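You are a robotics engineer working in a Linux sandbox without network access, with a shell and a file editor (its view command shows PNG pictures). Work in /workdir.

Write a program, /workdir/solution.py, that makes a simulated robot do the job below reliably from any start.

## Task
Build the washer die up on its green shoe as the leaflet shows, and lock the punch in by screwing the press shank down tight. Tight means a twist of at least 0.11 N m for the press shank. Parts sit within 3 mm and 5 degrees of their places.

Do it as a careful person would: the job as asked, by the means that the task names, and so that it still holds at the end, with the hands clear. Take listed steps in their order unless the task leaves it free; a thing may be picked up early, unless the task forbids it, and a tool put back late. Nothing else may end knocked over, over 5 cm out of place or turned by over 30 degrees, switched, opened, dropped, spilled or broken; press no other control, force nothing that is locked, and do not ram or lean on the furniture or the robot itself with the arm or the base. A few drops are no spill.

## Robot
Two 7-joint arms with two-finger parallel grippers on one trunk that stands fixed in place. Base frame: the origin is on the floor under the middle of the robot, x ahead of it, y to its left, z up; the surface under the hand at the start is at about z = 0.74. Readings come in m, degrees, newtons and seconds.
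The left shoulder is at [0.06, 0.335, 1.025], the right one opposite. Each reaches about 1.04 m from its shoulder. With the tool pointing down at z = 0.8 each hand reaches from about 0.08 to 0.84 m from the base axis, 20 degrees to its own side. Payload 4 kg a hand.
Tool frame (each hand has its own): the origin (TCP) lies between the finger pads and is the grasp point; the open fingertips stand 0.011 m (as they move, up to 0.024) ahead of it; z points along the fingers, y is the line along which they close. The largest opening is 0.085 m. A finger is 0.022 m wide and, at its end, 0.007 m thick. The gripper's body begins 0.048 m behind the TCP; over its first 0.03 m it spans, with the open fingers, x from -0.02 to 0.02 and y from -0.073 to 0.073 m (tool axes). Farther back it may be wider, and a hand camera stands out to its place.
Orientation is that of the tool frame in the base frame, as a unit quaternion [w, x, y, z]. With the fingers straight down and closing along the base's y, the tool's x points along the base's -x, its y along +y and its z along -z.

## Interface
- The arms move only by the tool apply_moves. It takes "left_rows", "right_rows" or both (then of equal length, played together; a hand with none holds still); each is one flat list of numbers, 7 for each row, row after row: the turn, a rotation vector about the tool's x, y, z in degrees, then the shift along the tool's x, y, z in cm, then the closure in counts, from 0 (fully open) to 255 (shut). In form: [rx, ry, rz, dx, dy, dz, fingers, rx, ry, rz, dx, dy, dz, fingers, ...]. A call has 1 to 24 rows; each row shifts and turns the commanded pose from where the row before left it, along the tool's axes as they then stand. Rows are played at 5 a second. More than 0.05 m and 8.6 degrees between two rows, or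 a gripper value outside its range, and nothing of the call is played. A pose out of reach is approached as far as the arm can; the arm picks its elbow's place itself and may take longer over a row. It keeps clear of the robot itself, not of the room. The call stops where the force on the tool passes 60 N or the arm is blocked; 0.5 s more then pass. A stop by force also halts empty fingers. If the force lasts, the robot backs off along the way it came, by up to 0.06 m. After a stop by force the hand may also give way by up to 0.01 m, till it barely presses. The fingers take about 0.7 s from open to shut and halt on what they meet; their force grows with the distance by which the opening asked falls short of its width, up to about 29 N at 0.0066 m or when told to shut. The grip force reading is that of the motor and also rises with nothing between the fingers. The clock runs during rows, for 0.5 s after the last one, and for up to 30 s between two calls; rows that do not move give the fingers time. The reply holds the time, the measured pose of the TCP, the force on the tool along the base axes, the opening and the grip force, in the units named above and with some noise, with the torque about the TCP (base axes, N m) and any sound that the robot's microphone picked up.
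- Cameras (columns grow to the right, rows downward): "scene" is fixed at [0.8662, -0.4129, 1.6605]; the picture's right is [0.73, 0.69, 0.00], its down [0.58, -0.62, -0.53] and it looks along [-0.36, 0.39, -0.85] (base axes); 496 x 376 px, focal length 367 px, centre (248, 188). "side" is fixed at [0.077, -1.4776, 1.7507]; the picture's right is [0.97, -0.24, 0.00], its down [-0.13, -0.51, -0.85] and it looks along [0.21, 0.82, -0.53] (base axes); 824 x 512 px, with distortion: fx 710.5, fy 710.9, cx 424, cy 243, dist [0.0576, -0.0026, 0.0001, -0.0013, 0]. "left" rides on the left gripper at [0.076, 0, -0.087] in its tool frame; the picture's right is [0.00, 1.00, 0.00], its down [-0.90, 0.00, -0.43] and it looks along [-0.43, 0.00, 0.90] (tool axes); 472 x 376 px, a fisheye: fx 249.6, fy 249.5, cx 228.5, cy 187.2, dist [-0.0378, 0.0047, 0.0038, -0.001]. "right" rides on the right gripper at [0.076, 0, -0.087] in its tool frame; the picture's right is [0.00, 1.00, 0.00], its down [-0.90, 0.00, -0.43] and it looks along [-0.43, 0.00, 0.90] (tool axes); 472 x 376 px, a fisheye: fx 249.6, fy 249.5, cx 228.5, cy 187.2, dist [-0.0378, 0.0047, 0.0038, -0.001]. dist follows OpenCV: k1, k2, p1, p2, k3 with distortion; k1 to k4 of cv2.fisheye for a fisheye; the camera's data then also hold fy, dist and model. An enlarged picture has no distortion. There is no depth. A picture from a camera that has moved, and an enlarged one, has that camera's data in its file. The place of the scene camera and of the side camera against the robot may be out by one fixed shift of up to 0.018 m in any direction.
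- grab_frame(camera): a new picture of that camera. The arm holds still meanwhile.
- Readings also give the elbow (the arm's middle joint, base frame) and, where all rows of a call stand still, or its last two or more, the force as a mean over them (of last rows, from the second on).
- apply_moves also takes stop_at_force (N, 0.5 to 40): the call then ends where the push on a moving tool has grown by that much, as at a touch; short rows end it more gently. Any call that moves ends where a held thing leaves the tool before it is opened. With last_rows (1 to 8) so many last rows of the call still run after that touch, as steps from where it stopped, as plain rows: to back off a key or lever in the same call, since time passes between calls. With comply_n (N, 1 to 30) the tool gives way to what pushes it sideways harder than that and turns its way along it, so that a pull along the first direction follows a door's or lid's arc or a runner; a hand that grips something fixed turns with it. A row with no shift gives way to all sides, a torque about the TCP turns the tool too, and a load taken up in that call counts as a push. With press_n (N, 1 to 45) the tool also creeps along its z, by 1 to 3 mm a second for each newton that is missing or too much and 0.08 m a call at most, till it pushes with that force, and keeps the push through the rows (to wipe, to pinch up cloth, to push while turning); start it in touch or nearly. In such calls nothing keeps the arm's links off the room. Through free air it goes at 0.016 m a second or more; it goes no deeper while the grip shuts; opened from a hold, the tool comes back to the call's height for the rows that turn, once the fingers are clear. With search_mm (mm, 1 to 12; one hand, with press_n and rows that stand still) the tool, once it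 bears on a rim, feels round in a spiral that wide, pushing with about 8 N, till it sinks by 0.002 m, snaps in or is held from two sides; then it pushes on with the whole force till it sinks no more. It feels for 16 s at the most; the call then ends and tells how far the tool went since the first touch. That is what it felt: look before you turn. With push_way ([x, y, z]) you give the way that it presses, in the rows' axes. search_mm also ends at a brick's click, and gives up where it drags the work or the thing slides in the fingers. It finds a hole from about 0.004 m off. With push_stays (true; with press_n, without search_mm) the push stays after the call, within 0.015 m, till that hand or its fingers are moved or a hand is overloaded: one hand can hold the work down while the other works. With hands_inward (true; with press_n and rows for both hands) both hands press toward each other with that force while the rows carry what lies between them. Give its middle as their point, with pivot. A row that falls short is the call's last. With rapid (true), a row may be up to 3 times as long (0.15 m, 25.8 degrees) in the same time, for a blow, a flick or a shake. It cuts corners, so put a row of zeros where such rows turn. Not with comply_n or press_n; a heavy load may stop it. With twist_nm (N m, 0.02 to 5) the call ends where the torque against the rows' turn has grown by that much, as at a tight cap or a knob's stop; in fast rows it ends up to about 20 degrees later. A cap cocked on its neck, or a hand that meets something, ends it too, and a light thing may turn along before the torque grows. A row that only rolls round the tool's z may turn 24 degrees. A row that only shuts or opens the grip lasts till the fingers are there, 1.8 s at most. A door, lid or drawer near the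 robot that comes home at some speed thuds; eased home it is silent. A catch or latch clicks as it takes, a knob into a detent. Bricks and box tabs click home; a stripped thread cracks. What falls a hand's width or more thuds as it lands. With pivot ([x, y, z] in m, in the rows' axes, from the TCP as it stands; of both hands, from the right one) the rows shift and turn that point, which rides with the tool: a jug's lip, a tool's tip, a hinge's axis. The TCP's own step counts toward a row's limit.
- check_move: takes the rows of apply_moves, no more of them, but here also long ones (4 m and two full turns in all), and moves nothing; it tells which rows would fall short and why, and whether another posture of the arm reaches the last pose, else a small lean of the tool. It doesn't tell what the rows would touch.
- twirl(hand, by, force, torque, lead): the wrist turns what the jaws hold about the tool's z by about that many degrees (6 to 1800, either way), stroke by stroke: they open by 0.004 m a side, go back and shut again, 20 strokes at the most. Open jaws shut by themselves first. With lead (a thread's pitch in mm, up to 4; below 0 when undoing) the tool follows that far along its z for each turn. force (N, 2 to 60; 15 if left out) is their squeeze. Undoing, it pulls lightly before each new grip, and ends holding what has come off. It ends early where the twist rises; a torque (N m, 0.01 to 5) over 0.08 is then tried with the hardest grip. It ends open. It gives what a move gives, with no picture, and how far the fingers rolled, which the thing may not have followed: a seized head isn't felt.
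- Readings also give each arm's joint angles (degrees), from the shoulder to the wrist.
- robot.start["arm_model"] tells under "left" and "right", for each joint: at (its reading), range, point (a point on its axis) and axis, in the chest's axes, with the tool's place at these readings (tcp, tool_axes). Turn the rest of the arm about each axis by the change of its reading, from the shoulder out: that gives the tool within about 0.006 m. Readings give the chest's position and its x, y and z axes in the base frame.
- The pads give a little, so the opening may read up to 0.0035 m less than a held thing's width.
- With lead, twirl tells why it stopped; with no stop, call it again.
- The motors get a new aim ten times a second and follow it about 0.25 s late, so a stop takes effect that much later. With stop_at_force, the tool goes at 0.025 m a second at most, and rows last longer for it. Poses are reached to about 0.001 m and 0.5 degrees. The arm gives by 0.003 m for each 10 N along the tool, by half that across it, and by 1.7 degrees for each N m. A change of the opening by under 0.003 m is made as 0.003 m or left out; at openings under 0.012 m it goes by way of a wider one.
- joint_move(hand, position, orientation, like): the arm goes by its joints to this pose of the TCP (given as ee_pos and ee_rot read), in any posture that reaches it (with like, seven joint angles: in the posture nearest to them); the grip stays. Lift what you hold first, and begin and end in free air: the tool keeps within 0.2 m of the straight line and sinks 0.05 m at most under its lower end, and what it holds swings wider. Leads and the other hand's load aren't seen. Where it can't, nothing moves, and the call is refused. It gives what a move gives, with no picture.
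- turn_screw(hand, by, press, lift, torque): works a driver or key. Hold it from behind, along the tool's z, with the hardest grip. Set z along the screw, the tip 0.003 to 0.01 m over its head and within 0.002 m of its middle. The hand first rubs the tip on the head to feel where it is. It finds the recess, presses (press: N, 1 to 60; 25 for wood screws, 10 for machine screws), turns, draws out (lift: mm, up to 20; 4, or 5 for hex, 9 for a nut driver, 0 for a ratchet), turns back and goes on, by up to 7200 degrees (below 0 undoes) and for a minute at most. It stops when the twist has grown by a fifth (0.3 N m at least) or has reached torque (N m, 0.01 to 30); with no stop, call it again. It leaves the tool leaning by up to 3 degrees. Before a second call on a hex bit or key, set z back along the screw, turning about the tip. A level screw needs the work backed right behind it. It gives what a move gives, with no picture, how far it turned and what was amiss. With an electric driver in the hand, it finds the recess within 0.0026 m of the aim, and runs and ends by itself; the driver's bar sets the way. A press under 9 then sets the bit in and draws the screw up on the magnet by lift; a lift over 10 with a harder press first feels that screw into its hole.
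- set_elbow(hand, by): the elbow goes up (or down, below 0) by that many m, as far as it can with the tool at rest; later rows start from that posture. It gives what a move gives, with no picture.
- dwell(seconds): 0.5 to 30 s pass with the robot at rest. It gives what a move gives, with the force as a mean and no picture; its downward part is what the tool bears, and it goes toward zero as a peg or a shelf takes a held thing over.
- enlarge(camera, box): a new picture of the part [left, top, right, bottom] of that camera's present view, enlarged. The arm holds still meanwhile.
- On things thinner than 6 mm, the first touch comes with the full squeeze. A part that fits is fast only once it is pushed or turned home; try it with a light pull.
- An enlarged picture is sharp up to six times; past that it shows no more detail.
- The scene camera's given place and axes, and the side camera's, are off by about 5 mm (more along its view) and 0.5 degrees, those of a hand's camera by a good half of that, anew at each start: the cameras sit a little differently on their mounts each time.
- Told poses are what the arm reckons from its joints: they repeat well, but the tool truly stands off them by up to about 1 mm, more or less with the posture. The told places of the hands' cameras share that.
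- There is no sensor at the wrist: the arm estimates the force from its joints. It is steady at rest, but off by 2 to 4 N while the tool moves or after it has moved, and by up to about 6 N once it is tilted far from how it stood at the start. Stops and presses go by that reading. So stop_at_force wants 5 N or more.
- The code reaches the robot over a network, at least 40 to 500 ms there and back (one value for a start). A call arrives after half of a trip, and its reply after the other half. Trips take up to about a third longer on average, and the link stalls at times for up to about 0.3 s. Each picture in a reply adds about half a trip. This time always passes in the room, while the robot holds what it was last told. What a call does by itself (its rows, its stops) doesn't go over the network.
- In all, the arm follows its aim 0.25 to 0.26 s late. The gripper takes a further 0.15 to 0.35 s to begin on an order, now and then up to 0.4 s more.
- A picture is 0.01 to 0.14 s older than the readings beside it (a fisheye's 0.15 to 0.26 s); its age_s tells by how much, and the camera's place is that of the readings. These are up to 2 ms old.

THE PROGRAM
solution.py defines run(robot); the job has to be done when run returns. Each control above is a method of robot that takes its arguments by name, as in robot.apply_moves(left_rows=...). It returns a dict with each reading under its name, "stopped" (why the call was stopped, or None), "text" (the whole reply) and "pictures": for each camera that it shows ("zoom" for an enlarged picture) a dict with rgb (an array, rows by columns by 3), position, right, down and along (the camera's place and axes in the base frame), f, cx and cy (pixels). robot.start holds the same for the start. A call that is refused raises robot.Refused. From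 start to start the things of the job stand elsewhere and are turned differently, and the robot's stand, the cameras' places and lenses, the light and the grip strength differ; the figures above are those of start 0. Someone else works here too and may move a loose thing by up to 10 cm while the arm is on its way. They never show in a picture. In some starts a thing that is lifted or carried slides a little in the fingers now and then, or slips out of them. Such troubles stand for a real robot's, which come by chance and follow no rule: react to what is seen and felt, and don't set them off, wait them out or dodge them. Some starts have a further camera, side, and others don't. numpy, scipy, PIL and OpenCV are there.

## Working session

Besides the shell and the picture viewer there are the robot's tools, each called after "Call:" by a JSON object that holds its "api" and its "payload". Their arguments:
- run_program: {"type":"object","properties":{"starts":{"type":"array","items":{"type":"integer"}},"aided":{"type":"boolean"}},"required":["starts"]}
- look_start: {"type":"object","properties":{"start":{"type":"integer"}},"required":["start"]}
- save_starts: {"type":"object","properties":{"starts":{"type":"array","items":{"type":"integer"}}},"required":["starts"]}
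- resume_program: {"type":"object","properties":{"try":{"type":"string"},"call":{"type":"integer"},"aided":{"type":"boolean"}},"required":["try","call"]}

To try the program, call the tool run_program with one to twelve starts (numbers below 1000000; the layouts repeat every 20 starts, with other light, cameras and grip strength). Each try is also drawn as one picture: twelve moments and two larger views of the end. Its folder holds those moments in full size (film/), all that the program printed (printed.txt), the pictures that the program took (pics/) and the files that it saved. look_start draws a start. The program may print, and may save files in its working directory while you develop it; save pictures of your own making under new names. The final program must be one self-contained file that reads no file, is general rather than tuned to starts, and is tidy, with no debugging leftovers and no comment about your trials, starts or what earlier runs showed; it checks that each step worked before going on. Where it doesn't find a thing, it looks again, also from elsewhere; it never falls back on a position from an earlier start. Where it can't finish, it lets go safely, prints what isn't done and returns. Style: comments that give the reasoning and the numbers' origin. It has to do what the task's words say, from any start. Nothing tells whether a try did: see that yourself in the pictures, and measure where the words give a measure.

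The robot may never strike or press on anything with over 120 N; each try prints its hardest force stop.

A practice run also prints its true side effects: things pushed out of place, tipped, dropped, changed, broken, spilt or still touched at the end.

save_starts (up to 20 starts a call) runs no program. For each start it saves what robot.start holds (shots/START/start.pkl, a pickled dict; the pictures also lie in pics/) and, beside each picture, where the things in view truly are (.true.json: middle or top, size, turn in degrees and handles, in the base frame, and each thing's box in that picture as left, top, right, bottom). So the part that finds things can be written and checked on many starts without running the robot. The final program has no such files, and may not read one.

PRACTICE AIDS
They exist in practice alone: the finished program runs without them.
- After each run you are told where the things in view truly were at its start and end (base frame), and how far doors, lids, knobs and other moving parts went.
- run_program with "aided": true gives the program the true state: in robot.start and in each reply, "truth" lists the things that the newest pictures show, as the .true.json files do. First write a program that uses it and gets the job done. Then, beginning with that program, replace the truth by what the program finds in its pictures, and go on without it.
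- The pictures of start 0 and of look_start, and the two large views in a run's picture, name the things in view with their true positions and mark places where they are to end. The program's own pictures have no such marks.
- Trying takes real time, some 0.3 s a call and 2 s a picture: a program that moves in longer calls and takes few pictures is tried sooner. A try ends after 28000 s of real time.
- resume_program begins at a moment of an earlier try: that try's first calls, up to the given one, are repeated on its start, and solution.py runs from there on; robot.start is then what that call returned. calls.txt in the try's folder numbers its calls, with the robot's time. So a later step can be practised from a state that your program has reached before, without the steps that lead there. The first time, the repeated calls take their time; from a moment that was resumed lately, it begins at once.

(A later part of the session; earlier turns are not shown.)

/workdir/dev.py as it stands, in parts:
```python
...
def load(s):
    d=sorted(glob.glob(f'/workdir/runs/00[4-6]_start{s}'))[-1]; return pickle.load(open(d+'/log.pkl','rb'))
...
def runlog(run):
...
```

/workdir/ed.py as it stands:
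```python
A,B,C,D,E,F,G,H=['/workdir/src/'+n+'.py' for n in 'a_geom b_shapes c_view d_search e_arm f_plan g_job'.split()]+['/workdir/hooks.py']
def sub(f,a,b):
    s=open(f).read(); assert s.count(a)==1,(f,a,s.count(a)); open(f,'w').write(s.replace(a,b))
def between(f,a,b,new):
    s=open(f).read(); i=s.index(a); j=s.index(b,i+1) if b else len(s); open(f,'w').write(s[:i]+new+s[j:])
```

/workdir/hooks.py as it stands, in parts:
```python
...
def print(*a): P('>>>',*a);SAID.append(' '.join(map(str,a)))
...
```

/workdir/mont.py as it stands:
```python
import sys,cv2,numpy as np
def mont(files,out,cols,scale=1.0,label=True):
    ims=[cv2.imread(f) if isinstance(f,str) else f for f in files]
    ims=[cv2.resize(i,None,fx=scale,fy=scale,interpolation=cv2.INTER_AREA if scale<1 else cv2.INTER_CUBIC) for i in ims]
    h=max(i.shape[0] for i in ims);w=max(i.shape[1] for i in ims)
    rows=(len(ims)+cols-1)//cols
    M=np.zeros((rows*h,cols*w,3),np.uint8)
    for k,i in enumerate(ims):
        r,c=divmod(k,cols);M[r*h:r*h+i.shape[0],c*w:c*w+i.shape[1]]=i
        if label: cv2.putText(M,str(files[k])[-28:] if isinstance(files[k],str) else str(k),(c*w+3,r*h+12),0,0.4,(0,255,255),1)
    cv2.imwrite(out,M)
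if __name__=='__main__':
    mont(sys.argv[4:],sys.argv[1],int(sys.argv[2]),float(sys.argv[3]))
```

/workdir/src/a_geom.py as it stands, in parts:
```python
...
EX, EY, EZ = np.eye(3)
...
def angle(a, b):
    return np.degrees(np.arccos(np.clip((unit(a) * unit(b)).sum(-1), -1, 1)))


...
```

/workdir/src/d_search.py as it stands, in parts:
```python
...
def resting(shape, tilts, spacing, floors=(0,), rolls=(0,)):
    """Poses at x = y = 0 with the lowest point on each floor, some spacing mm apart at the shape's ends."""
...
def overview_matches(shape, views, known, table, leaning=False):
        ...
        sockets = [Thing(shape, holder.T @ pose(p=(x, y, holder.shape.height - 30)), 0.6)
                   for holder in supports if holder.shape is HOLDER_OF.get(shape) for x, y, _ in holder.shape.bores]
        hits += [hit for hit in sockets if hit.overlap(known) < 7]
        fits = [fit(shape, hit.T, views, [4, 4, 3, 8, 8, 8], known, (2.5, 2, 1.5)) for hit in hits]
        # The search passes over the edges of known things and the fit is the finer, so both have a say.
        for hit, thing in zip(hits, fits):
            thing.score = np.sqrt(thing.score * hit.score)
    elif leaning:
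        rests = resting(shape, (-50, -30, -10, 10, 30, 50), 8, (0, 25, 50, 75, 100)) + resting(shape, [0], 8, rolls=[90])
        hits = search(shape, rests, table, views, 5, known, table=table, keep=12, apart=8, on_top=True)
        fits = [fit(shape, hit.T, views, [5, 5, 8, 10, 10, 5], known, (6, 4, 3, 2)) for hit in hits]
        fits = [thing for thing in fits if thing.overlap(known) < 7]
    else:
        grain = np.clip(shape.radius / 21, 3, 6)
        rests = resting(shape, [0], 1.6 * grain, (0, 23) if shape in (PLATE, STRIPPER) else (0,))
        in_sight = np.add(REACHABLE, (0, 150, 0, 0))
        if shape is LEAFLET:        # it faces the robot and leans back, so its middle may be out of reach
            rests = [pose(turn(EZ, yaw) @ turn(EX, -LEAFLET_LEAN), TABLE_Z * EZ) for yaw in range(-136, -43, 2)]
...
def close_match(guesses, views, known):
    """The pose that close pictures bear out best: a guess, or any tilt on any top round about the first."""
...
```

```bash
cd /workdir && cat src/g_job.py
```

```text
# ---------------------------------------------------------------- the job

TORQUE = 0.22       # N m: twice what is asked, and well under the 0.6 at which the pads slip on the knurl


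class Mishap(Exception):
    """A step went wrong, so the part has to be looked for and tried again."""


class Stuck(Exception):
    """The job can't go on."""


class Job:
    def __init__(self, robot):
        readings = dict(robot.start)
        self.arms = [Arm(robot, side, readings) for side in ("left", "right")]
        self.shoe, self.table = None, REACHABLE
        self.built = []     # the parts in their seats
        self.loose = []     # all else that has been seen: the other parts, the holders and the leaflet
        self.seat = SEATS[0]
        self.surveys = 0
        self.fallen = None  # the part that slipped, where it left the fingers
        self.spots_tried, self.pulls_tried = [], []     # for the part now due

    @property
    def things(self):
        return [thing for thing in [self.shoe] + self.built + self.loose if thing]

    def seated(self):
        """The part now due, as it is to sit."""
        return Thing(self.seat.shape, self.shoe.T @ pose(p=(self.seat.x, 0, self.seat.foot)))

    def is_seated(self, part):
        # Two thirds of what the task allows, as the pictures err as well.
        off = part.centre - self.seated().centre
        if part.shape is SHANK:
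            off[2] -= np.clip(off[2], -THREAD_LENGTH, 0)
        tilt = angle(part.axis, EZ)
        return np.abs(off).max() < 2.2 and (min(tilt, 180 - tilt) if part.shape in REVERSIBLE else tilt) < 4

    # ------------------------------------------------ getting about

    def follow(self, arm, poses, **options):
        why = arm.play(poses, **options)
        self.check_hold(arm)
        if why:
            raise Mishap(why)

    def move(self, arm, *stations, stride, **options):
        self.follow(arm, arm.route(stations, stride), **options)

    def check_hold(self, arm):
        if arm.held and arm.gap < arm.grasp.width - 6:
            self.fallen, arm.held = Thing(arm.held.shape, arm.T @ arm.held.T), None
            raise Mishap("the part slipped out of the fingers")

    def fly(self, arm, goal, *more):
        """Takes a hand up, across and down to goal, 15 mm clear of the known things and of any more."""
        cloud, things, least = hand_points(round(arm.gap)), self.things + list(more), EMPTY_HEIGHT
        path = np.array(arm.route([goal], 20 if arm.held else 35, 6))
        heights = path[:, 2, 3].copy()
        if arm.held:
            # A part goes low, so that it doesn't bounce far if it slips; and 5 mm wider, as it may slide.
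            part = apply(arm.held.T, arm.held.shape.skin(8))
            cloud = np.vstack([cloud, np.c_[part, np.full(len(part), 5)]])
            least, heights[1:-1] = LOADED_HEIGHT, 0
        ends = heights[[0, -1]]
        for k, T in enumerate(path):
            lowest = max(heights[k], T[2, 3] + least - height(cloud, T))
            clear = (z for z in np.arange(lowest, lowest + 300, 10)
                     if clearances(cloud, [at_height(T, z)], things, 15).min() >= 15)
            heights[k] = next(clear, np.nan)
        if np.isnan(heights).any():
            raise Mishap("there is no clear way")
        # No dips on the way, and each climb is over a step early, as the arm cuts corners.
        heights = np.minimum(np.maximum.accumulate(heights), np.maximum.accumulate(heights[::-1])[::-1])
        steps = np.arange(len(path))
        heights = (heights - 25 * np.maximum(np.abs(steps - steps[:, None]) - 1, 0)).max(1)
        up, down = (np.linspace(end, z, int(np.ceil((z - end) / 25)), endpoint=False)
                    for end, z in zip(ends, heights[[0, -1]]))
        self.follow(arm, [at_height(path[0], z) for z in up] + list(map(at_height, path, heights))
                    + [at_height(goal, z) for z in down[::-1]])

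    def park(self, arm):
        """Takes a hand out of the way. Routes are planned for the usual posture, so the arm gets that back."""
        if np.linalg.norm(arm.T[:3, 3] - arm.home[:3, 3]) > 20:
            with contextlib.suppress(Mishap):
                self.fly(arm, arm.home)
        if arm.tangled or np.linalg.norm(arm.T[:3, 3] - arm.home[:3, 3]) > 20:
            arm.go(at_height(arm.T, max(arm.home[2, 3], arm.T[2, 3])))
            x, y, z, w = Rotation.from_matrix(arm.home[:3, :3]).as_quat()
            with contextlib.suppress(arm.robot.Refused):
                arm.call("joint_move", hand=arm.side, position=(arm.home[:3, 3] / 1000).tolist(),
                         orientation=[w, x, y, z], like=EASY_JOINTS)

    def make_way(self, arm):
        """Readies the arms for one of them to work."""
        for other in self.arms:
            if other is not arm or arm.tangled:
                self.park(other)

    # ------------------------------------------------ looking

    def survey(self):
        """Pictures of all the table from 0.4 m up; each survey takes them from other places."""
        ahead, aside = ((0, 0), (-50, 70), (40, -50))[self.surveys % 3]
        self.surveys += 1
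        views = []
        for arm in self.arms:
            self.make_way(arm)
            arm.set_gap(OPEN)
            for x, y, pitch in ((410, 130, 0), (620, 130, -8), (620, 390, -8), (410, 390, 0)):
                with contextlib.suppress(Mishap):
                    self.fly(arm, pose(facing(0, pitch), [x + ahead, arm.sign * (y + aside), 1070]))
                views.append(arm.enlarge([114, 10, 344, 240]))      # the widest part clear of the fingers
        return views

    def look_at(self, arm, thing, count, earlier=(), turned=False):
        """The views earlier and up to count more, close up and from different sides."""
        views, others = list(earlier), [other for other in self.things if other is not thing]
        for _ in range(count + 4):
            self.make_way(arm)
            T = viewpoint(arm, thing, others, views, turned) if len(views) < len(earlier) + count else None
            if T is None:
                break
            try:
                if not arm.can_reach(T):
                    raise Mishap("out of reach")
                self.fly(arm, T, thing)
                views.append(arm.look(thing.points(), 30))
            except Mishap:
                arm.barred.append(T)
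        return views

    def examine(self, guess):
        """Looks closely where a part may be; notes it and gives it if it is there."""
        guesses = [guess]
        if guess.shape is self.seat.shape and np.linalg.norm((guess.centre - self.seated().centre)[:2]) < 40:
            guesses.append(self.seated())
        arm = min(self.arms, key=lambda a: np.linalg.norm(a.shoulder - guess.centre)
                  + np.linalg.norm(a.T[:3, 3] - guess.centre) / 2)
        views = []
        for enough in (SURE, LIKELY, LIKELY):
            views = self.look_at(arm, guesses[0], 2, views[-2:])
            part = close_match(guesses, views, self.things) if views else Thing(guess.shape, guess.T, 0)
            # A match far off the guess may be half out of the pictures.
            if part.score > enough and (len(views) > 2 or np.linalg.norm(part.centre - guess.centre) < 25):
                self.loose.append(part)
                return part
            if part.score < DOUBTFUL:
                return None
            guesses.insert(0, part)

    def find_shoe(self, views):
        """Finds the shoe and, on it, the errors of the arms and of their cameras' mounts."""
        for shape in (SHOE, LEAFLET):       # the cameras' errors still blur these matches, so the bar is low
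            self.loose += [m for m in overview_matches(shape, views, self.loose, REACHABLE)[:1] if m.score > 0.2]
        seen = {}
        for shoe, arm in itertools.product([thing for thing in self.loose if thing.shape is SHOE], self.arms[::-1]):
            close = []
            for count in (5, 3):
                close = self.look_at(arm, shoe, count, close, turned=True)
                seen[arm] = calibrate(shoe, close) if close else Thing(SHOE, shoe.T, 0)
                if seen[arm].score > 0.5:
                    break
        self.loose = []
        if seen and all(shoe.score > 0.4 for shoe in seen.values()):
            # The arms differ by up to 2 mm on where it stands. From here on both reckon from the mean.
            x, y, _ = np.mean([shoe.T[:3, 3] for shoe in seen.values()], 0)
            self.shoe = Thing(SHOE, pose(turn(EZ, yaw_of(sum(shoe.T for shoe in seen.values()))), [x, y, TABLE_Z]))
            for arm, shoe in seen.items():
                arm.offset += self.shoe.T[:3, 3] - shoe.T[:3, 3]

    def missing(self, shape):
        wanted = max(1, sum(seat.shape is shape for seat in SEATS))
        return wanted > sum(thing.shape is shape for thing in self.things)

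    def take_stock(self, thorough=False):
        """Looks over all the table: forgets what has gone from its place, and finds what is missing."""
        views = self.survey()
        if not self.shoe:
            self.find_shoe(views)
            if not self.shoe:
                return
        self.loose = [found_again(thing, views, [other for other in self.things if other is not thing])
                      for thing in self.loose]
        self.loose = [thing for thing in self.loose if thing]
        kept = list(self.loose)
        for shape in (LEAFLET, PLATE, STRIPPER, PLATE_HOLDER, PILLAR_HOLDER):      # the plates hide part of a holder
            if self.missing(shape):
                self.loose += [m for m in overview_matches(shape, views, self.things, self.table)[:1] if m.score > 0.25]
        self.table = table_area(self.shoe, views, self.things)
        self.loose = [thing for thing in self.loose if thing in kept or thing.shape not in (PLATE, STRIPPER)]
        # From high up a part's kind, height and tilt are easily mistaken, so each match is a lead to be looked at.
        # What the first round finds no longer misleads the second. The table's edges may have been misjudged.
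        followed, rounds = [], ((self.table, False), (self.table, True), (REACHABLE if thorough else self.table, False))
        for (area, leaning), shape in itertools.product(rounds, (PLATE, STRIPPER, SPRING, PILLAR, PUNCH, SHANK, RING)):
            leads = overview_matches(shape, views, self.things, area, leaning) if self.missing(shape) else []
            for lead in leads[:3 + thorough]:
                if self.missing(shape) and all(lead.differs(old) > 15 for old in followed if old.shape is shape):
                    followed.append(lead)
                    self.examine(lead)

    def find(self):
        """The loose part of the kind now due that lies nearest to its seat."""
        for looks_left in range(3, -1, -1):
            parts = [thing for thing in self.loose if thing.shape is self.seat.shape]
            if parts:
                return min(parts, key=lambda part: np.linalg.norm(part.centre - self.seated().centre))
            if looks_left:
                self.take_stock(thorough=looks_left < 3)
        raise Stuck(f"the {self.seat.shape.name if self.shoe else 'shoe'} can't be found")

    # ------------------------------------------------ handling

    def free_spots(self, part):
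        """A few places on the table with room round them, from which one arm can serve the seat."""
        x0, x1, y0, y1 = self.table
        spots = lattice(np.arange(x0, x1, 20), np.arange(y0, y1, 20), [TABLE_Z + 10])
        room = np.min([thing.distance(spots) for thing in self.things], 0)
        costs = ramp(room, 120, part.shape.radius + 15) + np.linalg.norm(spots - part.centre, axis=1) / 150
        # A part that slips may roll 100 mm and more, so the spots keep away from the table's edges.
        costs += 2 * ramp(np.minimum(spots[:, :2] - (x0, y0), (x1, y1) - spots[:, :2]).min(1), 220, 60)
        reaches = []
        for arm in self.arms:
            to_spots, to_seat = (np.linalg.norm((at - arm.shoulder)[..., :2], axis=-1)
                                 for at in (spots, self.seated().centre))
            reaches.append(ramp(to_spots, 520, 715) + ramp(to_spots, 420, 250) + ramp(to_seat, 520, 715))
        costs += np.min(reaches, 0)
        for old in self.spots_tried:
            costs += 6 * (np.linalg.norm((spots - old)[:, :2], axis=1) < 100)
        chosen = []
        while len(chosen) < 4 and costs.min() < np.inf:
            chosen.append(spots[costs.argmin()] * [1, 1, 0])
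            costs[np.linalg.norm((spots - chosen[-1])[:, :2], axis=1) < 70] = np.inf
        return chosen

    def resting_places(self, part):
        """Poses of a part on the free spots: first upright, then lying so that a hand can easily stand it up."""
        shape, spots = part.shape, self.free_spots(part)
        if not spots:
            return []
        frames = np.array([pose(turn(EZ, yaw), spot) for spot in spots for yaw in range(0, 360, 15)])
        places = [frames @ resting(shape, [0], 999)[0]]
        if shape is not STRIPPER:       # the punch plate is stood on end, halfway to being turned over
            lying = (frames @ resting(shape, [LYING.get(shape, 90)], 999)[0])[:, None] @ [pose(), pose(turn(EZ, 180))]
            costs = [arm.strain(lying[:, k] @ pose(facing(0, pitch)))
                     for arm in self.arms for k in (0, 1) for pitch in (-50, 60)]
            places.append(lying[np.argsort(np.min(costs, 0))[:len(frames) // 4]].reshape(-1, 4, 4))
        return places

    def plan(self, part):
        """Straight to the seat if that can be done; else stood up or laid on a free spot first; else None."""
        seats = twins(part.shape, self.seated().T)
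        for goals in [seats] + self.resting_places(part):
            for _ in range(12):
                plan = best_plan(self.arms, part, goals, self.things, goals is seats)
                if not plan:
                    break
                self.make_way(plan.arm)
                over_pick, over_place = (shifted(T, 70 * EZ) for T in (plan.pick, plan.place))
                if not plan.arm.can_reach(over_pick, plan.pick):
                    plan.arm.barred.append(plan.pick)
                elif not plan.arm.can_reach(over_pick, over_place, plan.place):
                    plan.arm.barred.append(plan.place)
                else:
                    return plan

    def drag(self, part):
        """Draws a part that can't be pinched where it lies into the open; gives where it should be then."""
        found = best_drag(self.arms, part, self.things, self.pulls_tried)
        if not found:
            raise Mishap(f"there is no way to take hold of the {part.shape.name}")
        arm, tool, way = found
        self.make_way(arm)
        if not arm.can_reach(shifted(tool, 50 * EZ), tool, shifted(tool, way)):
            arm.barred.append(tool)
            raise Mishap(f"the {part.shape.name} is out of reach")
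        arm.set_gap(0)
        self.fly(arm, shifted(tool, 20 * EZ), part)
        arm.go(shifted(tool, -4 * EZ), stride=1.5, stop_at_force=5)
        # Under a light push the part comes along, as the pads grip steel better than the table does.
        arm.go(shifted(arm.T, way), stride=2.5, **{"stop_at_force": 12} if on_edge(part) else {"press_n": 6})
        self.pulls_tried.append(way)
        self.move(arm, shifted(arm.T, HOVER * EZ), stride=8)
        return Thing(part.shape, shifted(part.T, way))

    def pick(self, plan, part):
        arm, grasp = plan.arm, plan.grasp
        arm.set_gap(grasp.gap)
        self.fly(arm, shifted(plan.pick, -HOVER * plan.pick[:3, 2]), part)
        # One picture can't tell height or tilt, so these stay much as they were seen from two sides.
        seen = fit(part.shape, part.T, [arm.look(part.points(), 12)], [2, 2, 0.4, 0.5, 0.5, 2], self.things)
        if seen.score < 0.8 * LIKELY or seen.differs(part) > 8:
            arm.barred.append(plan.pick)
            raise Mishap(f"the {part.shape.name} is no longer where it was")
        tool = seen.T @ inverse(part.T) @ plan.pick
        self.move(arm, shifted(tool, -30 * tool[:3, 2]), stride=12)
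        if arm.go(tool, stride=4, stop_at_force=8) and np.linalg.norm(arm.T[:3, 3] - tool[:3, 3]) > 2.5:
            arm.barred.append(plan.pick)
            raise Mishap("the hand met something")
        arm.grasp = grasp
        arm.set_gap(0)
        # The pads give, so the gap reads up to 3.5 mm under the width.
        if not -5 < arm.gap - grasp.width < 2:
            raise Mishap(f"the fingers shut to {arm.gap:.0f} mm on a part {grasp.width:.0f} mm wide")
        arm.held = Thing(part.shape, inverse(grasp.T))
        self.move(arm, shifted(arm.T, 40 * EZ), stride=6)

    def put(self, plan):
        """Lowers the held part into its seat or on to its spot, and lets go once it is down."""
        arm = plan.arm
        goal, depth = plan.place @ inverse(plan.grasp.T), plan.final * (self.seat.mouth - self.seat.foot)
        self.fly(arm, shifted(goal @ inverse(arm.held.T), (depth + 25) * EZ))
        # The picture tells least about the part's place along the camera's line, so further tries go aside that way.
        for aside in (0, 2.5, -2.5):
            view = arm.look(apply(arm.T, arm.held.points()), 15)
            seen = match_in_hand(arm.held, arm.T, view, self.things)
            if seen.score > 0.8 * LIKELY:
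                arm.held = seen
            tool = shifted(goal @ inverse(arm.held.T), aside * unit(arm.T[:3, 0] * [1, 1, 0]))
            self.move(arm, shifted(tool, (depth + 20) * EZ), stride=6)
            self.move(arm, shifted(tool, (depth + 5) * EZ), stride=5, stop_at_force=15)
            # At 1.5 mm a row the stop's delay adds some 6 N. The aim is 2.5 mm too deep, to be sure of touching.
            arm.go(shifted(tool, -2.5 * EZ), stride=1.5 if plan.final else 1, stop_at_force=8 if plan.final else 6)
            self.check_hold(arm)
            if plan.final and arm.T[2, 3] - tool[2, 3] > 2:
                arm.play([arm.T] * 4, press_n=10, search_mm=5, push_way=(-arm.T[2, :3]).tolist())
                self.check_hold(arm)
            if not plan.final or arm.T[2, 3] - tool[2, 3] < 3:
                return self.let_go(arm)
            self.move(arm, at_height(arm.T, tool[2, 3] + depth + 25), stride=4)
        raise Mishap(f"the {arm.held.shape.name} won't go in")

    def let_go(self, arm):
        arm.held = None
        arm.set_gap(arm.grasp.gap if arm.grasp else OPEN)
        arm.go(shifted(arm.T, -HOVER * arm.T[:3, 2]), stride=10)

    def put_aside(self, arm):
        """Gets a part out of the hand without dropping it; gives where it should be now."""
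        part = Thing(arm.held.shape, arm.T @ arm.held.T)
        for goals in self.resting_places(part):
            place = easiest(arm, arm.grasp, goals @ arm.grasp.T, self.things, np.inf)
            if place and arm.held:
                with contextlib.suppress(Mishap):
                    self.put(Plan(arm, arm.grasp, None, place[0], False))
                    return Thing(part.shape, place[0] @ inverse(arm.grasp.T))
        if arm.held:
            # No spot could be reached, so it goes down on whatever is below.
            arm.go(at_height(arm.T, TABLE_Z), stride=2, stop_at_force=6)
            part = Thing(part.shape, arm.T @ arm.held.T)
            self.let_go(arm)
        return part

    def shift(self, part):
        """One try at getting a part to its seat, or ready for it; gives where to look for it afterwards."""
        self.loose.remove(part)
        self.fallen, ends = None, [part]
        try:
            plan = self.plan(part)
            if not plan:
                return self.drag(part)
            ends.append(Thing(part.shape, plan.place @ inverse(plan.grasp.T)))
            self.pick(plan, part)
            self.put(plan)
            self.spots_tried.append(ends[1].centre)
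            return ends[1]
        except Mishap as mishap:
            print(f"Trying again: {mishap}.")
        for arm in self.arms:
            if arm.held:
                ends.insert(0, self.put_aside(arm))
            elif arm.closure == 255:
                self.let_go(arm)
        if not self.fallen:
            return ends[0]
        below = shifted(self.fallen.T, (TABLE_Z - self.fallen.points()[:, 2].min()) * EZ)
        near = [end for end in ends if np.linalg.norm((end.centre - self.fallen.centre)[:2]) < 25]
        return near[0] if near else Thing(part.shape, below)

    def begin(self, seat):
        self.seat, self.spots_tried, self.pulls_tried = seat, [], []
        for arm in self.arms:
            arm.barred.clear()

    def fit_part(self):
        """Gets the part now due into its seat, and sees it there."""
        for _ in range(14):
            part = self.find()
            if self.is_seated(part):
                self.loose.remove(part)
                # The seat is known better than the part, but the shank may be anywhere on its thread.
                self.built.append(part if part.shape is SHANK else self.seated())
                return
            guess = self.shift(part)
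            # What has gone from one place may be in the way at another, so it is found before anything else.
            if not self.examine(guess):
                self.take_stock()
        raise Stuck(f"the {self.seat.shape.name} could not be fitted")

    def screw_down(self):
        """One go at turning the shank; tells whether the twist was reached with the shank down on the plate."""
        grasp, shank = next(grasp for grasp in grasps(SHANK) if grasp.fits and not grasp.pitch), self.built.pop()
        poses = twins(SHANK, pose(p=shank.centre - SHANK.middle)) @ grasp.T
        ways = [(arm, easiest(arm, grasp, poses, self.things, np.inf)) for arm in self.arms]
        if not any(way for _, way in ways):
            raise Stuck("no hand gets to the press shank")
        arm, (tool, _) = min(ways, key=lambda way: way[1][1] if way[1] else np.inf)
        self.make_way(arm)
        arm.grasp = grasp
        arm.set_gap(grasp.gap)
        try:
            self.fly(arm, shifted(tool, 55 * EZ), shank)
            self.move(arm, tool, stride=4, stop_at_force=8)
            # The thread takes four turns, and up to one more to find its start.
            why = arm.call("twirl", hand=arm.side, by=1800, force=20, torque=TORQUE, lead=THREAD_PITCH)["stopped"]
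        except Mishap as mishap:
            print(f"Trying again: {mishap}.")
            arm.barred.append(tool)
            why = None
        self.let_go(arm)
        # A cocked thread gives the twist as well, so the shank has to be seen to be down.
        self.examine(shank)
        self.fit_part()
        return "torque" in (why or "") and self.seated().centre[2] - self.built[-1].centre[2] > THREAD_LENGTH - 2

    def clear(self):
        for arm in self.arms:
            if arm.held:
                self.put_aside(arm)
        for arm in self.arms:
            self.park(arm)


def run(robot):
    job = Job(robot)
    try:
        for seat in SEATS:
            job.begin(seat)
            job.fit_part()
        if not any(job.screw_down() for _ in range(5)):
            raise Stuck("the press shank could not be screwed down tight")
        print("The washer die is built up and its press shank is tight.")
    except (Stuck, Mishap, robot.Refused) as why:
        unfitted = ", ".join(seat.shape.name for seat in SEATS[len(job.built):]) or "none"
        print(f"Stopped, as {why}. Parts not fitted: {unfitted}. The press shank is not known to be tight.")
    job.clear()
```

```bash
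cd /workdir && cat hooks.py stress.py dev.py t33.py t32.py t29.py; cat build.py
```

```text
# dev only: logging wrappers
import pickle,time,traceback
np.set_printoptions(precision=1,suppress=True,linewidth=190)
LOG=[];TR={};CTX={}
LF=open('log.txt','w');_print=print;SAID=[]
def P(*a): _print(f'[{CTX.get("t",0):6.1f}]',*a,flush=True,file=LF)
def print(*a): P('>>>',*a);SAID.append(' '.join(map(str,a)))
def vdict(v): return dict(rgb=v.rgb,told=shifted(v.told,v.offset),f=v.f,c=v.c,mount=v.mount.copy(),screens=[(round(2*t.shape.boxes[0,1,0]),t.T) for t in v.screens])
def tl(ts): return [(t.shape.name,t.T,t.score) for t in ts]
def terr(th):
    c=[t for t in CTX.get('truth') or [] if t['name']==th.shape.name]
    if not c: return 'no truth'
    t=min(c,key=lambda t:np.linalg.norm(np.array(t['centre'])*1000-th.centre))
    return f"err {th.centre-np.array(t['centre'])*1000} true tilt {t['tilt']}"
def desc(th): return f"{th.shape.name} at {th.centre} tilt {angle(th.axis,EZ):.1f} score {th.score:.2f} {terr(th)}" if th else 'None'
class Spy:
    def __init__(s,r): s.r=r;s.start=r.start;s.Refused=r.Refused
    def __getattr__(s,n):
        def f(**k):
            r=getattr(s.r,n)(**k)
            if 'time_s' in r: CTX['t']=r['time_s']
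            if n in('apply_moves','dwell'):
                for h in('left','right'): TR.setdefault(h,[]).append((r['time_s'],r[h+'_ee_pos'],r[h+'_ee_rot'],r[h+'_joint angles'],r[h+'_elbow']))
                CTX['last']=r
            if n=='enlarge': CTX['truth']=r.get('truth')
            if n=='check_move':
                if 'every row is in reach' not in r['text']: P('   check:',r['text'][:200].replace('\n',' '),CTX['last'][list(k)[0][:-5]+'_joint angles'],np.array(list(k.values())[0]).reshape(-1,7)[:,:6].round().tolist()[:4])
            elif r.get('stopped') or n in('twirl','joint_move') or 'search_mm' in k:
                h=k.get('hand') or ('left' if 'left_rows' in k else 'right')
                extra=[l for l in r['text'].split('\n') if not l.startswith(('left_','right_','chest','time_s'))]
                P('   ',n,h,np.array(r[h+'_ee_pos'])*1000,'F',np.array(r[h+'_contact_force']),np.array(r[h+'_joint angles']).round(),' '.join(l for l in extra if 'allow a turn' not in l)[:200])
            elif 'sound' in r.get('text','') : P('    sound',[l for l in r['text'].split('\n') if 'sound' in l])
            return r
        return f
def wrap(name):
    def deco(g):
        old=globals()[name]; globals()[name]=lambda *a,**k:g(old,*a,**k)
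    return deco
def wrapm(name):
    def deco(g):
        old=getattr(Job,name); setattr(Job,name,lambda *a,**k:g(old,*a,**k))
    return deco
@wrap('close_match')
def _(old,guesses,views,known):
    t=time.process_time();r=old(guesses,views,known);P(f'  close({len(views)}) {desc(r)} from {guesses[0].centre} {time.process_time()-t:.0f}s')
    LOG.append(dict(tag='close',t=CTX['t'],guesses=tl(guesses),views=[vdict(v) for v in views],known=tl(known),r=tl([r]),truth=CTX.get('truth')));return r
@wrap('match_in_hand')
def _(old,held,tool,view,known):
    r=old(held,tool,view,known);d=r.centre-held.centre
    P(f'  inhand d {d} ang {np.degrees(Rotation.from_matrix(r.T[:3,:3]@held.T[:3,:3].T).as_rotvec())} {desc(Thing(r.shape,tool@r.T,r.score))}')
    LOG.append(dict(tag='hand',t=CTX['t'],held=tl([held]),tool=tool,views=[vdict(view)],known=tl(known),r=tl([r]),truth=CTX.get('truth')));return r
@wrap('fit')
def _(old,shape,T,views,sigma,*a,**k):
    r=old(shape,T,views,sigma,*a,**k)
    if CTX.get('pick'):
        P(f'  hover d {r.T[:3,3]-T[:3,3]} {desc(r)}');LOG.append(dict(tag='hover',t=CTX['t'],guesses=[(shape.name,T,1)],views=[vdict(v) for v in views],known=tl(a[0]),r=tl([r]),truth=CTX.get('truth')))
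    return r
@wrap('calibrate')
def _(old,shoe,views):
    r=old(shoe,views);P(f'calib({len(views)}) {r.T[:3,3]} yaw {yaw_of(r.T):.2f} score {r.score:.2f} mount {views[0].mount[:3]} {np.degrees(views[0].mount[3:])}')
    LOG.append(dict(tag='calib',t=CTX['t'],guesses=tl([shoe]),views=[vdict(v) for v in views],known=[],r=tl([r])));return r
@wrap('overview_matches')
def _(old,shape,views,known,table,*a):
    t=time.process_time();r=old(shape,views,known,table,*a);P(f' overview {shape.name}:',*a,*[f'{x.centre.round()} {x.score:.2f}' for x in r[:3]],f'{time.process_time()-t:.0f}s');return r
@wrap('found_again')
def _(old,th,views,known):
    r=old(th,views,known)
    if not r: P(' gone:',th.shape.name,th.centre)
    elif r.differs(th)>3+th.shape.step*2: P(' moved:',th.shape.name,th.centre,r.centre)
    return r
@wrapm('survey')
def _(old,s):
    P('SURVEY');r=old(s);LOG.append(dict(tag='survey',t=CTX['t'],views=[vdict(v) for v in r],known=tl(s.things),r=[]));return r
@wrapm('plan')
def _(old,s,part):
    t=time.process_time();r=old(s,part)
    if not r: P('PLAN none',desc(part));return r
    g=r.grasp;a=r.arm
    P(f"PLAN {part.shape.name} {a.side} final={r.final} pitch {g.pitch} w {g.width} cost {g.cost:.1f} pick {r.pick[:3,3]} lean {angle(r.pick[:3,2],-EZ):.0f} {np.array(a.posture(r.pick)).round()} place {r.place[:3,3]} lean {angle(r.place[:3,2],-EZ):.0f} {np.array(a.posture(r.place)).round()} {time.process_time()-t:.0f}s");return r
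@wrap('best_drag')
def _(old,arms,part,things,tried):
    t=time.process_time();r=old(arms,part,things,tried);P('DRAG',r and (r[0].side,r[1][:3,3],r[2]),f'{time.process_time()-t:.0f}s');SAID.append('drag '+part.shape.name);return r
@wrapm('pick')
def _(old,s,plan,part):
    CTX['pick']=True
    try: return old(s,plan,part)
    finally: CTX['pick']=False;P(f'  picked gap {plan.arm.gap:.1f} joints {plan.arm.joints.round()}')
@wrapm('let_go')
def _(old,s,arm):
    P(f'  let go: foot {(arm.T@arm.held.T)[:3,3] if arm.held else None} F {np.array(arm.readings[arm.side+"_contact_force"])} joints {arm.joints.round()}');return old(s,arm)
_play=Arm.play
def play(s,poses,**k):
    r=_play(s,poses,**k)
    if r=='the arm fell short': P('   SHORT',s.side,'goal',poses[-1][:3,3],'at',s.T[:3,3],'tw %.1f'%twist_between(poses[-1],s.T),len(poses),s.joints.round(),k)
    return r
Arm.play=play
_run=run
def run(robot):
    t=time.process_time()
    try: _run(Spy(robot))
    except Exception: print(traceback.format_exc())
    print(f'END t={CTX["t"]:.0f} cpu={time.process_time()-t:.0f}');_print(' | '.join(s.replace('Trying again: ','').replace('the part slipped out of the fingers','slip').replace('The washer die is built up and its press shank is tight','DONE')[-300:] for s in SAID))
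    for l in LOG:
        for v in l['views']: v['rgb']=cv2.imencode('.png',v['rgb'])[1]
    pickle.dump(LOG,open('log.pkl','wb'));pickle.dump(TR,open('trace.pkl','wb'))
# dev only: drops the held part at a random point of a carry
DROPS=collections.Counter()
_play2=Arm.play
def play2(s,poses,**k):
    if 'rng' not in CTX: CTX['rng']=np.random.default_rng(int(s.lens['rgb'].sum()))
    rng=CTX['rng']
    if s.held and not k and len(poses)>12 and CTX.get('flying') and DROPS[s.held.shape.name]<1+(s.held.shape in(PILLAR,SPRING)) and rng.random()<(.9 if s.held.shape in(STRIPPER,PLATE) else .5):
        DROPS[s.held.shape.name]+=1
        n=int(rng.integers(2,len(poses)-3));m=max(0,n-15)
        if m: _play2(s,poses[:m+1])
        leg=poses[m:n+4];rows=np.array(s.rows(leg)).reshape(-1,7);rows[n-m:,6]=max(0,round((OPEN-s.gap-5)/.334))
        s.call('apply_moves',**{s.side+'_rows':rows.ravel().tolist()})
        P('FORCED DROP',s.held.shape.name,(s.T@s.held.T)[:3,3]);SAID.append('DROP '+s.held.shape.name[-6:]);s.call('dwell',seconds=.5);s.set_gap(0)
        if s.gap>s.grasp.width-6: return _play2(s,s.route(poses[n+4:],25))
        return 'dropped'
    return _play2(s,poses,**k)
Arm.play=play2
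@wrapm('fly')
def _(old,s,*a):
    CTX['flying']=True
    try: return old(s,*a)
    finally: CTX['flying']=False
import pickle,glob,numpy as np,cv2,time,sys
from mont import mont
for f in sorted(glob.glob('/workdir/src/[a-y]_*.py')): exec(compile(open(f).read(),f,'exec'),globals())
np.set_printoptions(precision=2,suppress=True,linewidth=170)
def load(s):
    d=sorted(glob.glob(f'/workdir/runs/00[4-6]_start{s}'))[-1]; return pickle.load(open(d+'/log.pkl','rb'))
STARTS=[17]+[s for s in range(20,40) if s!=37]
def draw(view,things,scale=2,others=(),txt='',crop=None):
    im=cv2.resize(view.rgb[...,::-1].copy(),None,fx=scale,fy=scale,interpolation=cv2.INTER_CUBIC)
    for t in things:
        p,_=view.outline(t.shape,t.T,others)
        if len(p):
          for u in view.project(p)[0]: cv2.circle(im,tuple(int(x) for x in np.round(((u+.5)*scale-.5)*16)),12,(0,255,0),-1,cv2.LINE_AA,4)
    if crop is not None:
        u=view.project(things[0].points())[0]*scale; a=np.maximum(u.min(0)-crop,0).astype(int); b=(u.max(0)+crop).astype(int); im=im[a[1]:b[1],a[0]:b[0]].copy()
    cv2.putText(im,txt,(3,16),0,.55,(0,255,255),1)
    return im
def fitdims(build,d0,sets,iters=4,reach=0.8,verbose=True,ms=None):
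    """sets: list of [T,views,sigma]; alternates pose fits and a joint step of dims + poses"""
    d=dict(d0);keys=list(d)
    for it in range(iters):
        S=build(**d);H=np.eye(len(keys))*1e-1;g=np.zeros(len(keys))
        Ss=[build(**{**d,k:d[k]+1e-4}) for k in keys]
        for st in sets:
            st[0]=fit(S,st[0],st[1],st[2],reaches=(2.5,1.5,reach),mount_sigma=ms).T
            Js=[];es=[];ws=[]
            for v in st[1]:
                eye=apply(inverse(st[0]),v.T[:3,3]); p,t=S.outline(eye); P=apply(st[0],p);ok=v.shows(P)
                if ok.sum()<6: continue
                n,off,cl,dep=v.find_edges(P,t@st[0][:3,:3].T,reach); u=v.project(P)[0];px=dep/v.f
                cols=[]
                for S2 in Ss:
                    p2,_=S2.outline(eye)
                    cols.append(((v.project(apply(st[0],p2))[0]-u)*n).sum(1)/1e-4*px if len(p2)==len(p) and np.abs(p2-p).max()<.01 else np.zeros(len(p)))
                for k in range(6):
                    e=np.zeros(6);e[k]=1e-4
                    cols.append(((v.project(apply(nudged(st[0],e),p))[0]-u)*n).sum(1)/1e-4*px)
                if ms is not None:
                  for k in range(6):
                    v.mount[k]+=1e-5;cols.append(((v.project(P)[0]-u)*n).sum(1)/1e-5*px);v.mount[k]-=1e-5
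                Js.append(np.array(cols).T[ok]);es.append((off*px)[ok]);ws.append((cl/(1+(off*px/(reach/2))**2)**2/(0.09+px**2))[ok])
            if not Js: continue
            J=np.vstack(Js);e=np.concatenate(es);w=np.concatenate(ws);n=len(keys)
            A=J.T@(J*w[:,None]);b=J.T@(w*e);pr=(np.array(st[2])*[1,1,1,.0175,.0175,.0175])**-2.
            if ms is not None:
                pm=(np.array(ms)*[1,1,1,.0175,.0175,.0175])**-2.;pr=np.r_[pr,pm];b[-6:]-=pm*st[1][0].mount
            A[n:,n:]+=np.diag(pr)
            K=A[:n,n:]@np.linalg.inv(A[n:,n:]);H+=A[:n,:n]-K@A[n:,:n];g+=b[:n]-K@b[n:]
        s=np.linalg.solve(H,g)
        for k,x in zip(keys,s): d[k]+=x
    if verbose: print({k:round(float(x),2) for k,x in d.items()})
    return d
def shoe0():
    L,W,H,s,rp,rh,cp,ch=72,42,26,46,15.25,8.1,1.25,1.3
    rims=[(0,0,H,rp+cp,H),(0,0,H-cp,rp,H)]+[r for x in(-s,s) for r in ((x,0,H,rh+ch,H),(x,0,H-ch,rh,H))]
    return Shape('shoe',boxes=[(-L,L,-W,W,0,H),(-95.7,95.7,-29.7,29.7,0,10)],rims=rims)
def calib0(V,zs=10):
    S=shoe0();v=V[0];im=v.smooth;mask=((im[...,1]>1.15*im[...,0])&(im[...,1]>.95*im[...,2])).astype(np.uint8)
    n,lab,st,c=cv2.connectedComponentsWithStats(mask);k=1+np.argmax(st[1:,4])
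    r=v.T[:3,:3]@np.r_[(c[k]-v.c)/v.f,1];p=v.T[:3,3]+r*(760-v.T[2,3])/r[2]
    T=fit(S,pose(turn(EZ,90),[p[0],p[1],740]),V[:1],[10,10,.1,.01,.01,5],reaches=(8,5,3,2)).T
    return fit(S,T,V,[10,10,zs,.01,.01,5],reaches=(6,4,3,2,1.4,1,.7,.5),mount_sigma=[2,2,3.5,.3,.3,.3])
def rect(v,o,ex,ey,w,h,ppm=6,grid=10):
    xs=(np.arange(int(w*ppm))/ppm-w/2);ys=(np.arange(int(h*ppm))/ppm-h/2)
    P=o+xs[None,:,None]*np.array(ex)+ys[:,None,None]*np.array(ey)
    u=v.project(P)[0].astype(np.float32)
    im=cv2.remap(v.rgb[...,::-1].copy(),u,None,cv2.INTER_CUBIC); ov=im.copy()
    for k in range(-40,41):
        x=int(round((k*grid+w/2)*ppm));y=int(round((k*grid+h/2)*ppm))
        cv2.line(ov,(x,0),(x,9999),(255,255,0),1);cv2.line(ov,(0,y),(9999,y),(255,255,0),1)
        cv2.putText(im,str(k*grid),(x+2,10),0,.35,(0,255,255));cv2.putText(im,str(k*grid),(0,y-2),0,.35,(0,255,255))
    return cv2.addWeighted(im,.8,ov,.2,0)
def data(s):
    L=load(s);C=pickle.load(open('/workdir/cal.pkl','rb'))[s]
    for l in L[:-1]: l['v']=View(l['pic'],C[l['h']][0].copy())
    return L,C
def truth(L,name): return [t for t in L[-1]['T'] if t['name']==name]
SH={v.name:v for v in list(globals().values()) if isinstance(v,Shape)}
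def world(s):
    L=load(s);M,K=pickle.load(open(f'/workdir/v/w{s}.pkl','rb'))
    for l in L[:-1]: l['v']=mkview(l,M)
    return L,[Thing(SH[n],T) for n,T in K]

def mkview(l,M): return View(l['pic'],M[l['h']],np.zeros(3),[Thing(fingers(round(l['gap']*1000)),pose(l['pose'][1],l['pose'][0]*1000))])
def runlog(run):
    d=sorted(glob.glob(f'/workdir/runs/{run}*'))[0]; L=pickle.load(open(d+'/log.pkl','rb'))
    th=lambda ts:[Thing(SH[n],T,s) for n,T,s in ts]
    for l in L:
        V=[]
        for v in l['views']:
            w=View.__new__(View); w.rgb=cv2.imdecode(v['rgb'],1); w.told=v['told'];w.f=v['f'];w.c=v['c'];w.mount=v['mount'];w.offset=np.zeros(3);w.screens=[Thing(fingers(g),T) for g,T in v['screens']]
            w.smooth=cv2.GaussianBlur(w.rgb.astype(np.float32),(0,0),1.0); V.append(w)
        l['views']=V
        for k in ('guesses','known','r','held'):
            if k in l: l[k]=th(l[k])
    return L
from dev import *
import os
cases=[]
for d in sorted(glob.glob('runs/0[23][0-9]_*')):
    if not os.path.exists(d+'/log.pkl') or int(d[5:8])<21: continue
    raw=pickle.load(open(d+'/log.pkl','rb'))
    for i,l in enumerate(raw):
        if l['tag']!='close' or not l.get('truth'): continue
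        n,T,_=l['guesses'][0];g=Thing(SH[n],T);r=Thing(SH[n],l['r'][0][1],l['r'][0][2])
        K=[Thing(SH[a],b) for a,b,_ in l['known']]
        tr=[t for t in l['truth'] if t['name']==n and not any(k.shape is g.shape and np.linalg.norm(k.centre-np.array(t['centre'])*1000)<8 for k in K)]
        t=min(tr,key=lambda t:np.linalg.norm(np.array(t['centre'])*1000-g.centre)) if tr else None
        c=np.array(t['centre'])*1000 if t else np.full(3,1e4)
        dg=np.linalg.norm((c-g.centre)[:2]);dr=np.linalg.norm(c-r.centre)
        kind='miss' if dg<55 and (dr>5 or r.score<LIKELY) else 'empty' if dg>90 else 'ok' if dr<=5 else 'far'
        cases.append((kind,d[5:],i,n,c,t and t['tilt'],r.score,dg,len(l['views'])))
pickle.dump(cases,open('v/closecases.pkl','wb'))
print(collections.Counter(c[0] for c in cases))
for c in cases:
    if c[0]=='miss': print(c[1:4],c[4].round(),c[5],round(c[6],2),round(c[7]),c[8])
from dev import *
L=runlog('030_start49');S=[l for l in L if l['tag']=='survey'][2:]
true=np.array([465,89,767.])
table=(269,900,-546,650)
ims=[]
for l in S[:3]:
    V,K=l['views'],l['known'];sup=[t for t in K if t.shape in FLAT_TOPPED]
    for name,tilts,sp,top in (('flat',[0,90],sup,False),('tilt',[45,60,75],(),False),('flat top',[0,90],sup,True),('tilt top',[45,60,75],(),True)):
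        t=time.process_time()
        hits=search(PILLAR,resting(PILLAR,tilts,5),table,V,3,K,sp,table,keep=12,apart=10,on_top=top)
        fits=[fit(PILLAR,h.T,V,[4,4,3,8,8,8],K,(2.5,2,1.5)) for h in hits]
        print(name,[f'{h.score:.2f}/{f.score:.2f}'+'*'*int(np.linalg.norm(h.centre-true)<30) for h,f in zip(hits,fits)],round(time.process_time()-t),flush=True)
    for v in V[:2]:
        u=v.project(true)[0].astype(int)
        if v.inside(u): ims.append(cv2.resize(cv2.getRectSubPix(v.rgb[...,::-1].copy(),(200,200),tuple(map(float,u))),(400,400)))
cv2.imwrite('v/m.png',np.hstack(ims[:3]))
from dev import *
import os
runs=[d[5:] for d in sorted(glob.glob('runs/02[169]_*')) if os.path.exists(d+'/log.pkl')][int(sys.argv[1])::2]
for run in runs:
    L=runlog(run);S=[l for l in L if l['tag']=='survey'][0];cal=[l for l in L if l['tag']=='calib']
    V=S['views'];t0=time.process_time()
    m=overview_matches(SHOE,V,[],REACHABLE);o=f"{run} shoe {m[0].score:.2f} {np.linalg.norm(m[0].centre-cal[0]['r'][0].centre):.0f}"
    for v in V[:4]: v.mount=cal[-1]['views'][0].mount
    for v in V[4:]: v.mount=cal[0]['views'][0].mount
    K=[cal[0]['r'][0]];old=[l for l in L if l['tag']=='hover'][0];old=old['known']+old['r']
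    for sh in (LEAFLET,PLATE,STRIPPER,PLATE_HOLDER,PILLAR_HOLDER):
        m=overview_matches(sh,V,K,REACHABLE);K+=m[:1];w=[t for t in old if t.shape is sh]
        o+=f" | {sh.name[:7]} {m[0].score:.2f} {round(np.linalg.norm(m[0].centre-w[0].centre)) if w else m[0].centre.round()}"[:45] if m else ' | none'
    print(o,round(time.process_time()-t0),flush=True)
import sys,glob
parts=[open(f).read().rstrip('\n') for f in sorted(glob.glob('/workdir/src/[a-y]_*.py'))]
for extra in sys.argv[1:]: parts.append(open(extra).read().rstrip('\n'))
open('/workdir/solution.py','w').write('\n\n\n'.join(parts)+'\n')
```

```bash
cd /workdir && cat > /tmp/e1.py <<'EOF'
from ed import *
sub(D,"""        rests = resting(shape, (-50, -30, -10, 10, 30, 50), 8, (0, 25, 50, 75, 100)) + resting(shape, [0], 8, rolls=[90])
""","""        rests = resting(shape, range(-50, 51, 20), 8, range(0, 101, 25)) + resting(shape, [0], 8, rolls=[90])
""")
EOF
PYTHONPATH=. python3 /tmp/e1.py; awk 'length>120 {print FILENAME": "FNR}' src/*.py
cat > t34.py <<'EOF'
from dev import *
cases=pickle.load(open('v/closecases.pkl','rb'))
kind,part,n=sys.argv[1],int(sys.argv[2]),int(sys.argv[3])
cs=[c for c in cases if c[0]==kind]
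if len(sys.argv)>4: cs=[c for c in cs if sys.argv[4] in c[3]]
cs=cs[part::n];last=None
for c in cs:
    if c[1]!=last: L=runlog(c[1]);last=c[1]
    l=L[c[2]];t=time.process_time();r=close_match(l['guesses'],l['views'],l['known'])
    print(c[1],c[2],c[3][-6:],c[4].round() if c[4][0]<5e3 else '-',c[5],f'n{c[8]} old {c[6]:.2f} {np.linalg.norm(l["r"][0].centre-c[4]):.0f} new {r.score:.2f} {np.linalg.norm(r.centre-c[4]):.0f} tilt {angle(r.axis,EZ):.0f} {time.process_time()-t:.0f}s',flush=True)
EOF
export OMP_NUM_THREADS=1; (timeout 560 python3 t34.py miss 0 2 > v/m0.txt 2>&1 &) ; timeout 560 python3 t34.py miss 1 2 > v/m1.txt 2>&1; sleep 5; cat v/m0.txt v/m1.txt | sort
```

```text
021_start16 32  punch [632. -42. 748.] 87 n2 old 0.16 26 new 0.30 129 tilt 122 21s
023_start40 15 e ring [383.  95. 750.] 0 n2 old 0.19 8 new 0.19 8 tilt 33 6s
023_start41 11 e ring [578.  85. 776.] 0 n2 old 0.21 39 new 0.32 40 tilt 6 11s
023_start41 12 e ring [578.  85. 776.] 0 n4 old 0.20 42 new 0.27 40 tilt 0 16s
023_start41 13 e ring [578.  85. 776.] 0 n4 old 0.27 40 new 0.27 40 tilt 1 20s
023_start42 20 pillar [641.  24. 748.] 90 n4 old 0.25 6 new 0.25 6 tilt 88 28s
023_start42 21 pillar [641.  24. 748.] 90 n4 old 0.30 1 new 0.30 1 tilt 90 30s
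023_start42 28 pillar [641.  24. 748.] 90 n4 old 0.30 0 new 0.30 0 tilt 90 26s
023_start42 29 pillar [641.  24. 748.] 90 n4 old 0.31 1 new 0.31 1 tilt 90 28s
023_start42 30 pillar [641.  24. 748.] 90 n2 old 0.33 17 new 0.37 2 tilt 90 16s
023_start42 41  plate [ 444. -242.  755.] 12 n2 old 0.24 27 new 0.55 1 tilt 12 8s
023_start42 62  plate [ 580. -212.  790.] 39 n2 old 0.10 37 new 0.19 1 tilt 39 26s
023_start43 24 pillar [448.  74. 754.] 82 n2 old 0.34 60 new 0.45 4 tilt 80 17s
023_start43 25 pillar [448.  74. 754.] 82 n4 old 0.19 22 new 0.19 12 tilt 88 28s
023_start43 26 pillar [448.  74. 754.] 82 n4 old 0.19 19 new 0.28 4 tilt 80 35s
023_start43 54  plate [425. -51. 820.] 180 n2 old 0.42 11 new 0.64 0 tilt 176 5s
023_start43 55  plate [425. -51. 820.] 180 n4 old 0.40 10 new 0.60 1 tilt 180 9s
023_start44 11 e ring [448.  30. 750.] 0 n2 old 0.24 48 new 0.24 48 tilt 52 9s
023_start44 66  shank [ 567. -418.  758.] 103 n2 old 0.12 18 new 0.12 17 tilt 40 8s
023_start45 17 pillar [452.  81. 801.] 0 n2 old 0.49 20 new 0.49 11 tilt 0 18s
023_start45 22  plate [ 320. -156.  757.] 11 n2 old 0.12 20 new 0.49 2 tilt 11 30s
023_start45 36  plate [ 386. -162.  766.] 11 n2 old 0.17 24 new 0.56 2 tilt 11 9s
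026_start47 32 spring [513. 324. 755.] 90 n2 old 0.23 13 new 0.23 13 tilt 90 8s
026_start50 28 pillar [520. 127. 748.] 90 n2 old 0.22 104 new 0.22 104 tilt 80 18s
026_start50 31 pillar [520. 127. 748.] 90 n2 old 0.32 6 new 0.32 6 tilt 89 17s
026_start50 32 pillar [520. 127. 748.] 90 n4 old 0.25 5 new 0.25 4 tilt 86 28s
026_start50 39 pillar [545. -48. 748.] 90 n2 old 0.26 15 new 0.26 15 tilt 94 16s
026_start50 49  plate [ 464. -123.  745.] 0 n4 old 0.26 44 new 0.46 2 tilt 2 41s
026_start51 18 pillar [498. 109. 748.] 90 n2 old 0.34 10 new 0.34 10 tilt 90 14s
026_start51 19 pillar [498. 109. 748.] 90 n4 old 0.30 10 new 0.30 10 tilt 90 26s
026_start51 20 pillar [498. 109. 748.] 90 n4 old 0.28 10 new 0.28 10 tilt 90 23s
026_start51 22 pillar [498. 109. 748.] 90 n2 old 0.44 6 new 0.44 6 tilt 90 17s
026_start51 23 pillar [498. 109. 748.] 90 n4 old 0.22 6 new 0.25 5 tilt 89 30s
026_start51 24 pillar [498. 109. 748.] 90 n4 old 0.33 6 new 0.33 6 tilt 89 30s
026_start51 26 pillar [498. 109. 748.] 90 n2 old 0.45 6 new 0.45 6 tilt 90 15s
026_start51 29 pillar [518.  76. 748.] 90 n2 old 0.39 5 new 0.39 5 tilt 90 14s
026_start51 68  punch [527. -54. 748.] 87 n2 old 0.26 5 new 0.26 5 tilt 82 15s
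029_start57 3  plate [ 518. -146.  774.] 0 n2 old 0.42 10 new 0.57 0 tilt 0 4s
029_start57 36  punch [ 597. -261.  748.] 87 n2 old 0.21 76 new 0.21 76 tilt 131 7s
029_start57 40  punch [ 597. -261.  748.] 87 n2 old 0.31 1 new 0.31 1 tilt 86 7s
030_start64 60  plate [525. -17. 839.] 42 n2 old 0.23 36 new 0.63 1 tilt 42 33s
030_start64 61  plate [525. -17. 839.] 42 n4 old 0.22 36 new 0.60 1 tilt 42 40s
030_start64 62  plate [525. -17. 839.] 42 n4 old 0.20 44 new 0.57 1 tilt 42 46s
030_start65 22 pillar [528.  11. 748.] 90 n2 old 0.30 6 new 0.30 6 tilt 91 13s
030_start65 23 pillar [528.  11. 748.] 90 n4 old 0.32 6 new 0.32 6 tilt 90 24s
030_start65 24 pillar [528.  11. 748.] 90 n4 old 0.32 6 new 0.32 6 tilt 90 24s
030_start65 31 pillar [528.  11. 748.] 90 n2 old 0.31 9 new 0.31 9 tilt 91 13s
030_start65 32 pillar [528.  11. 748.] 90 n4 old 0.29 9 new 0.29 9 tilt 89 24s
030_start65 33 pillar [528.  11. 748.] 90 n4 old 0.27 3 new 0.27 3 tilt 90 25s
030_start65 38 pillar [528.  11. 748.] 90 n2 old 0.28 6 new 0.28 6 tilt 87 12s
030_start65 39 pillar [528.  11. 748.] 90 n4 old 0.31 6 new 0.31 6 tilt 90 24s
030_start65 40 pillar [528.  11. 748.] 90 n4 old 0.32 7 new 0.32 7 tilt 90 24s
030_start66 64 spring [664.  32. 755.] 90 n2 old 0.00 50 new 0.00 50 tilt 1 4s
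030_start68 23 pillar [656.  92. 748.] 90 n4 old 0.30 10 new 0.30 10 tilt 88 12s
```

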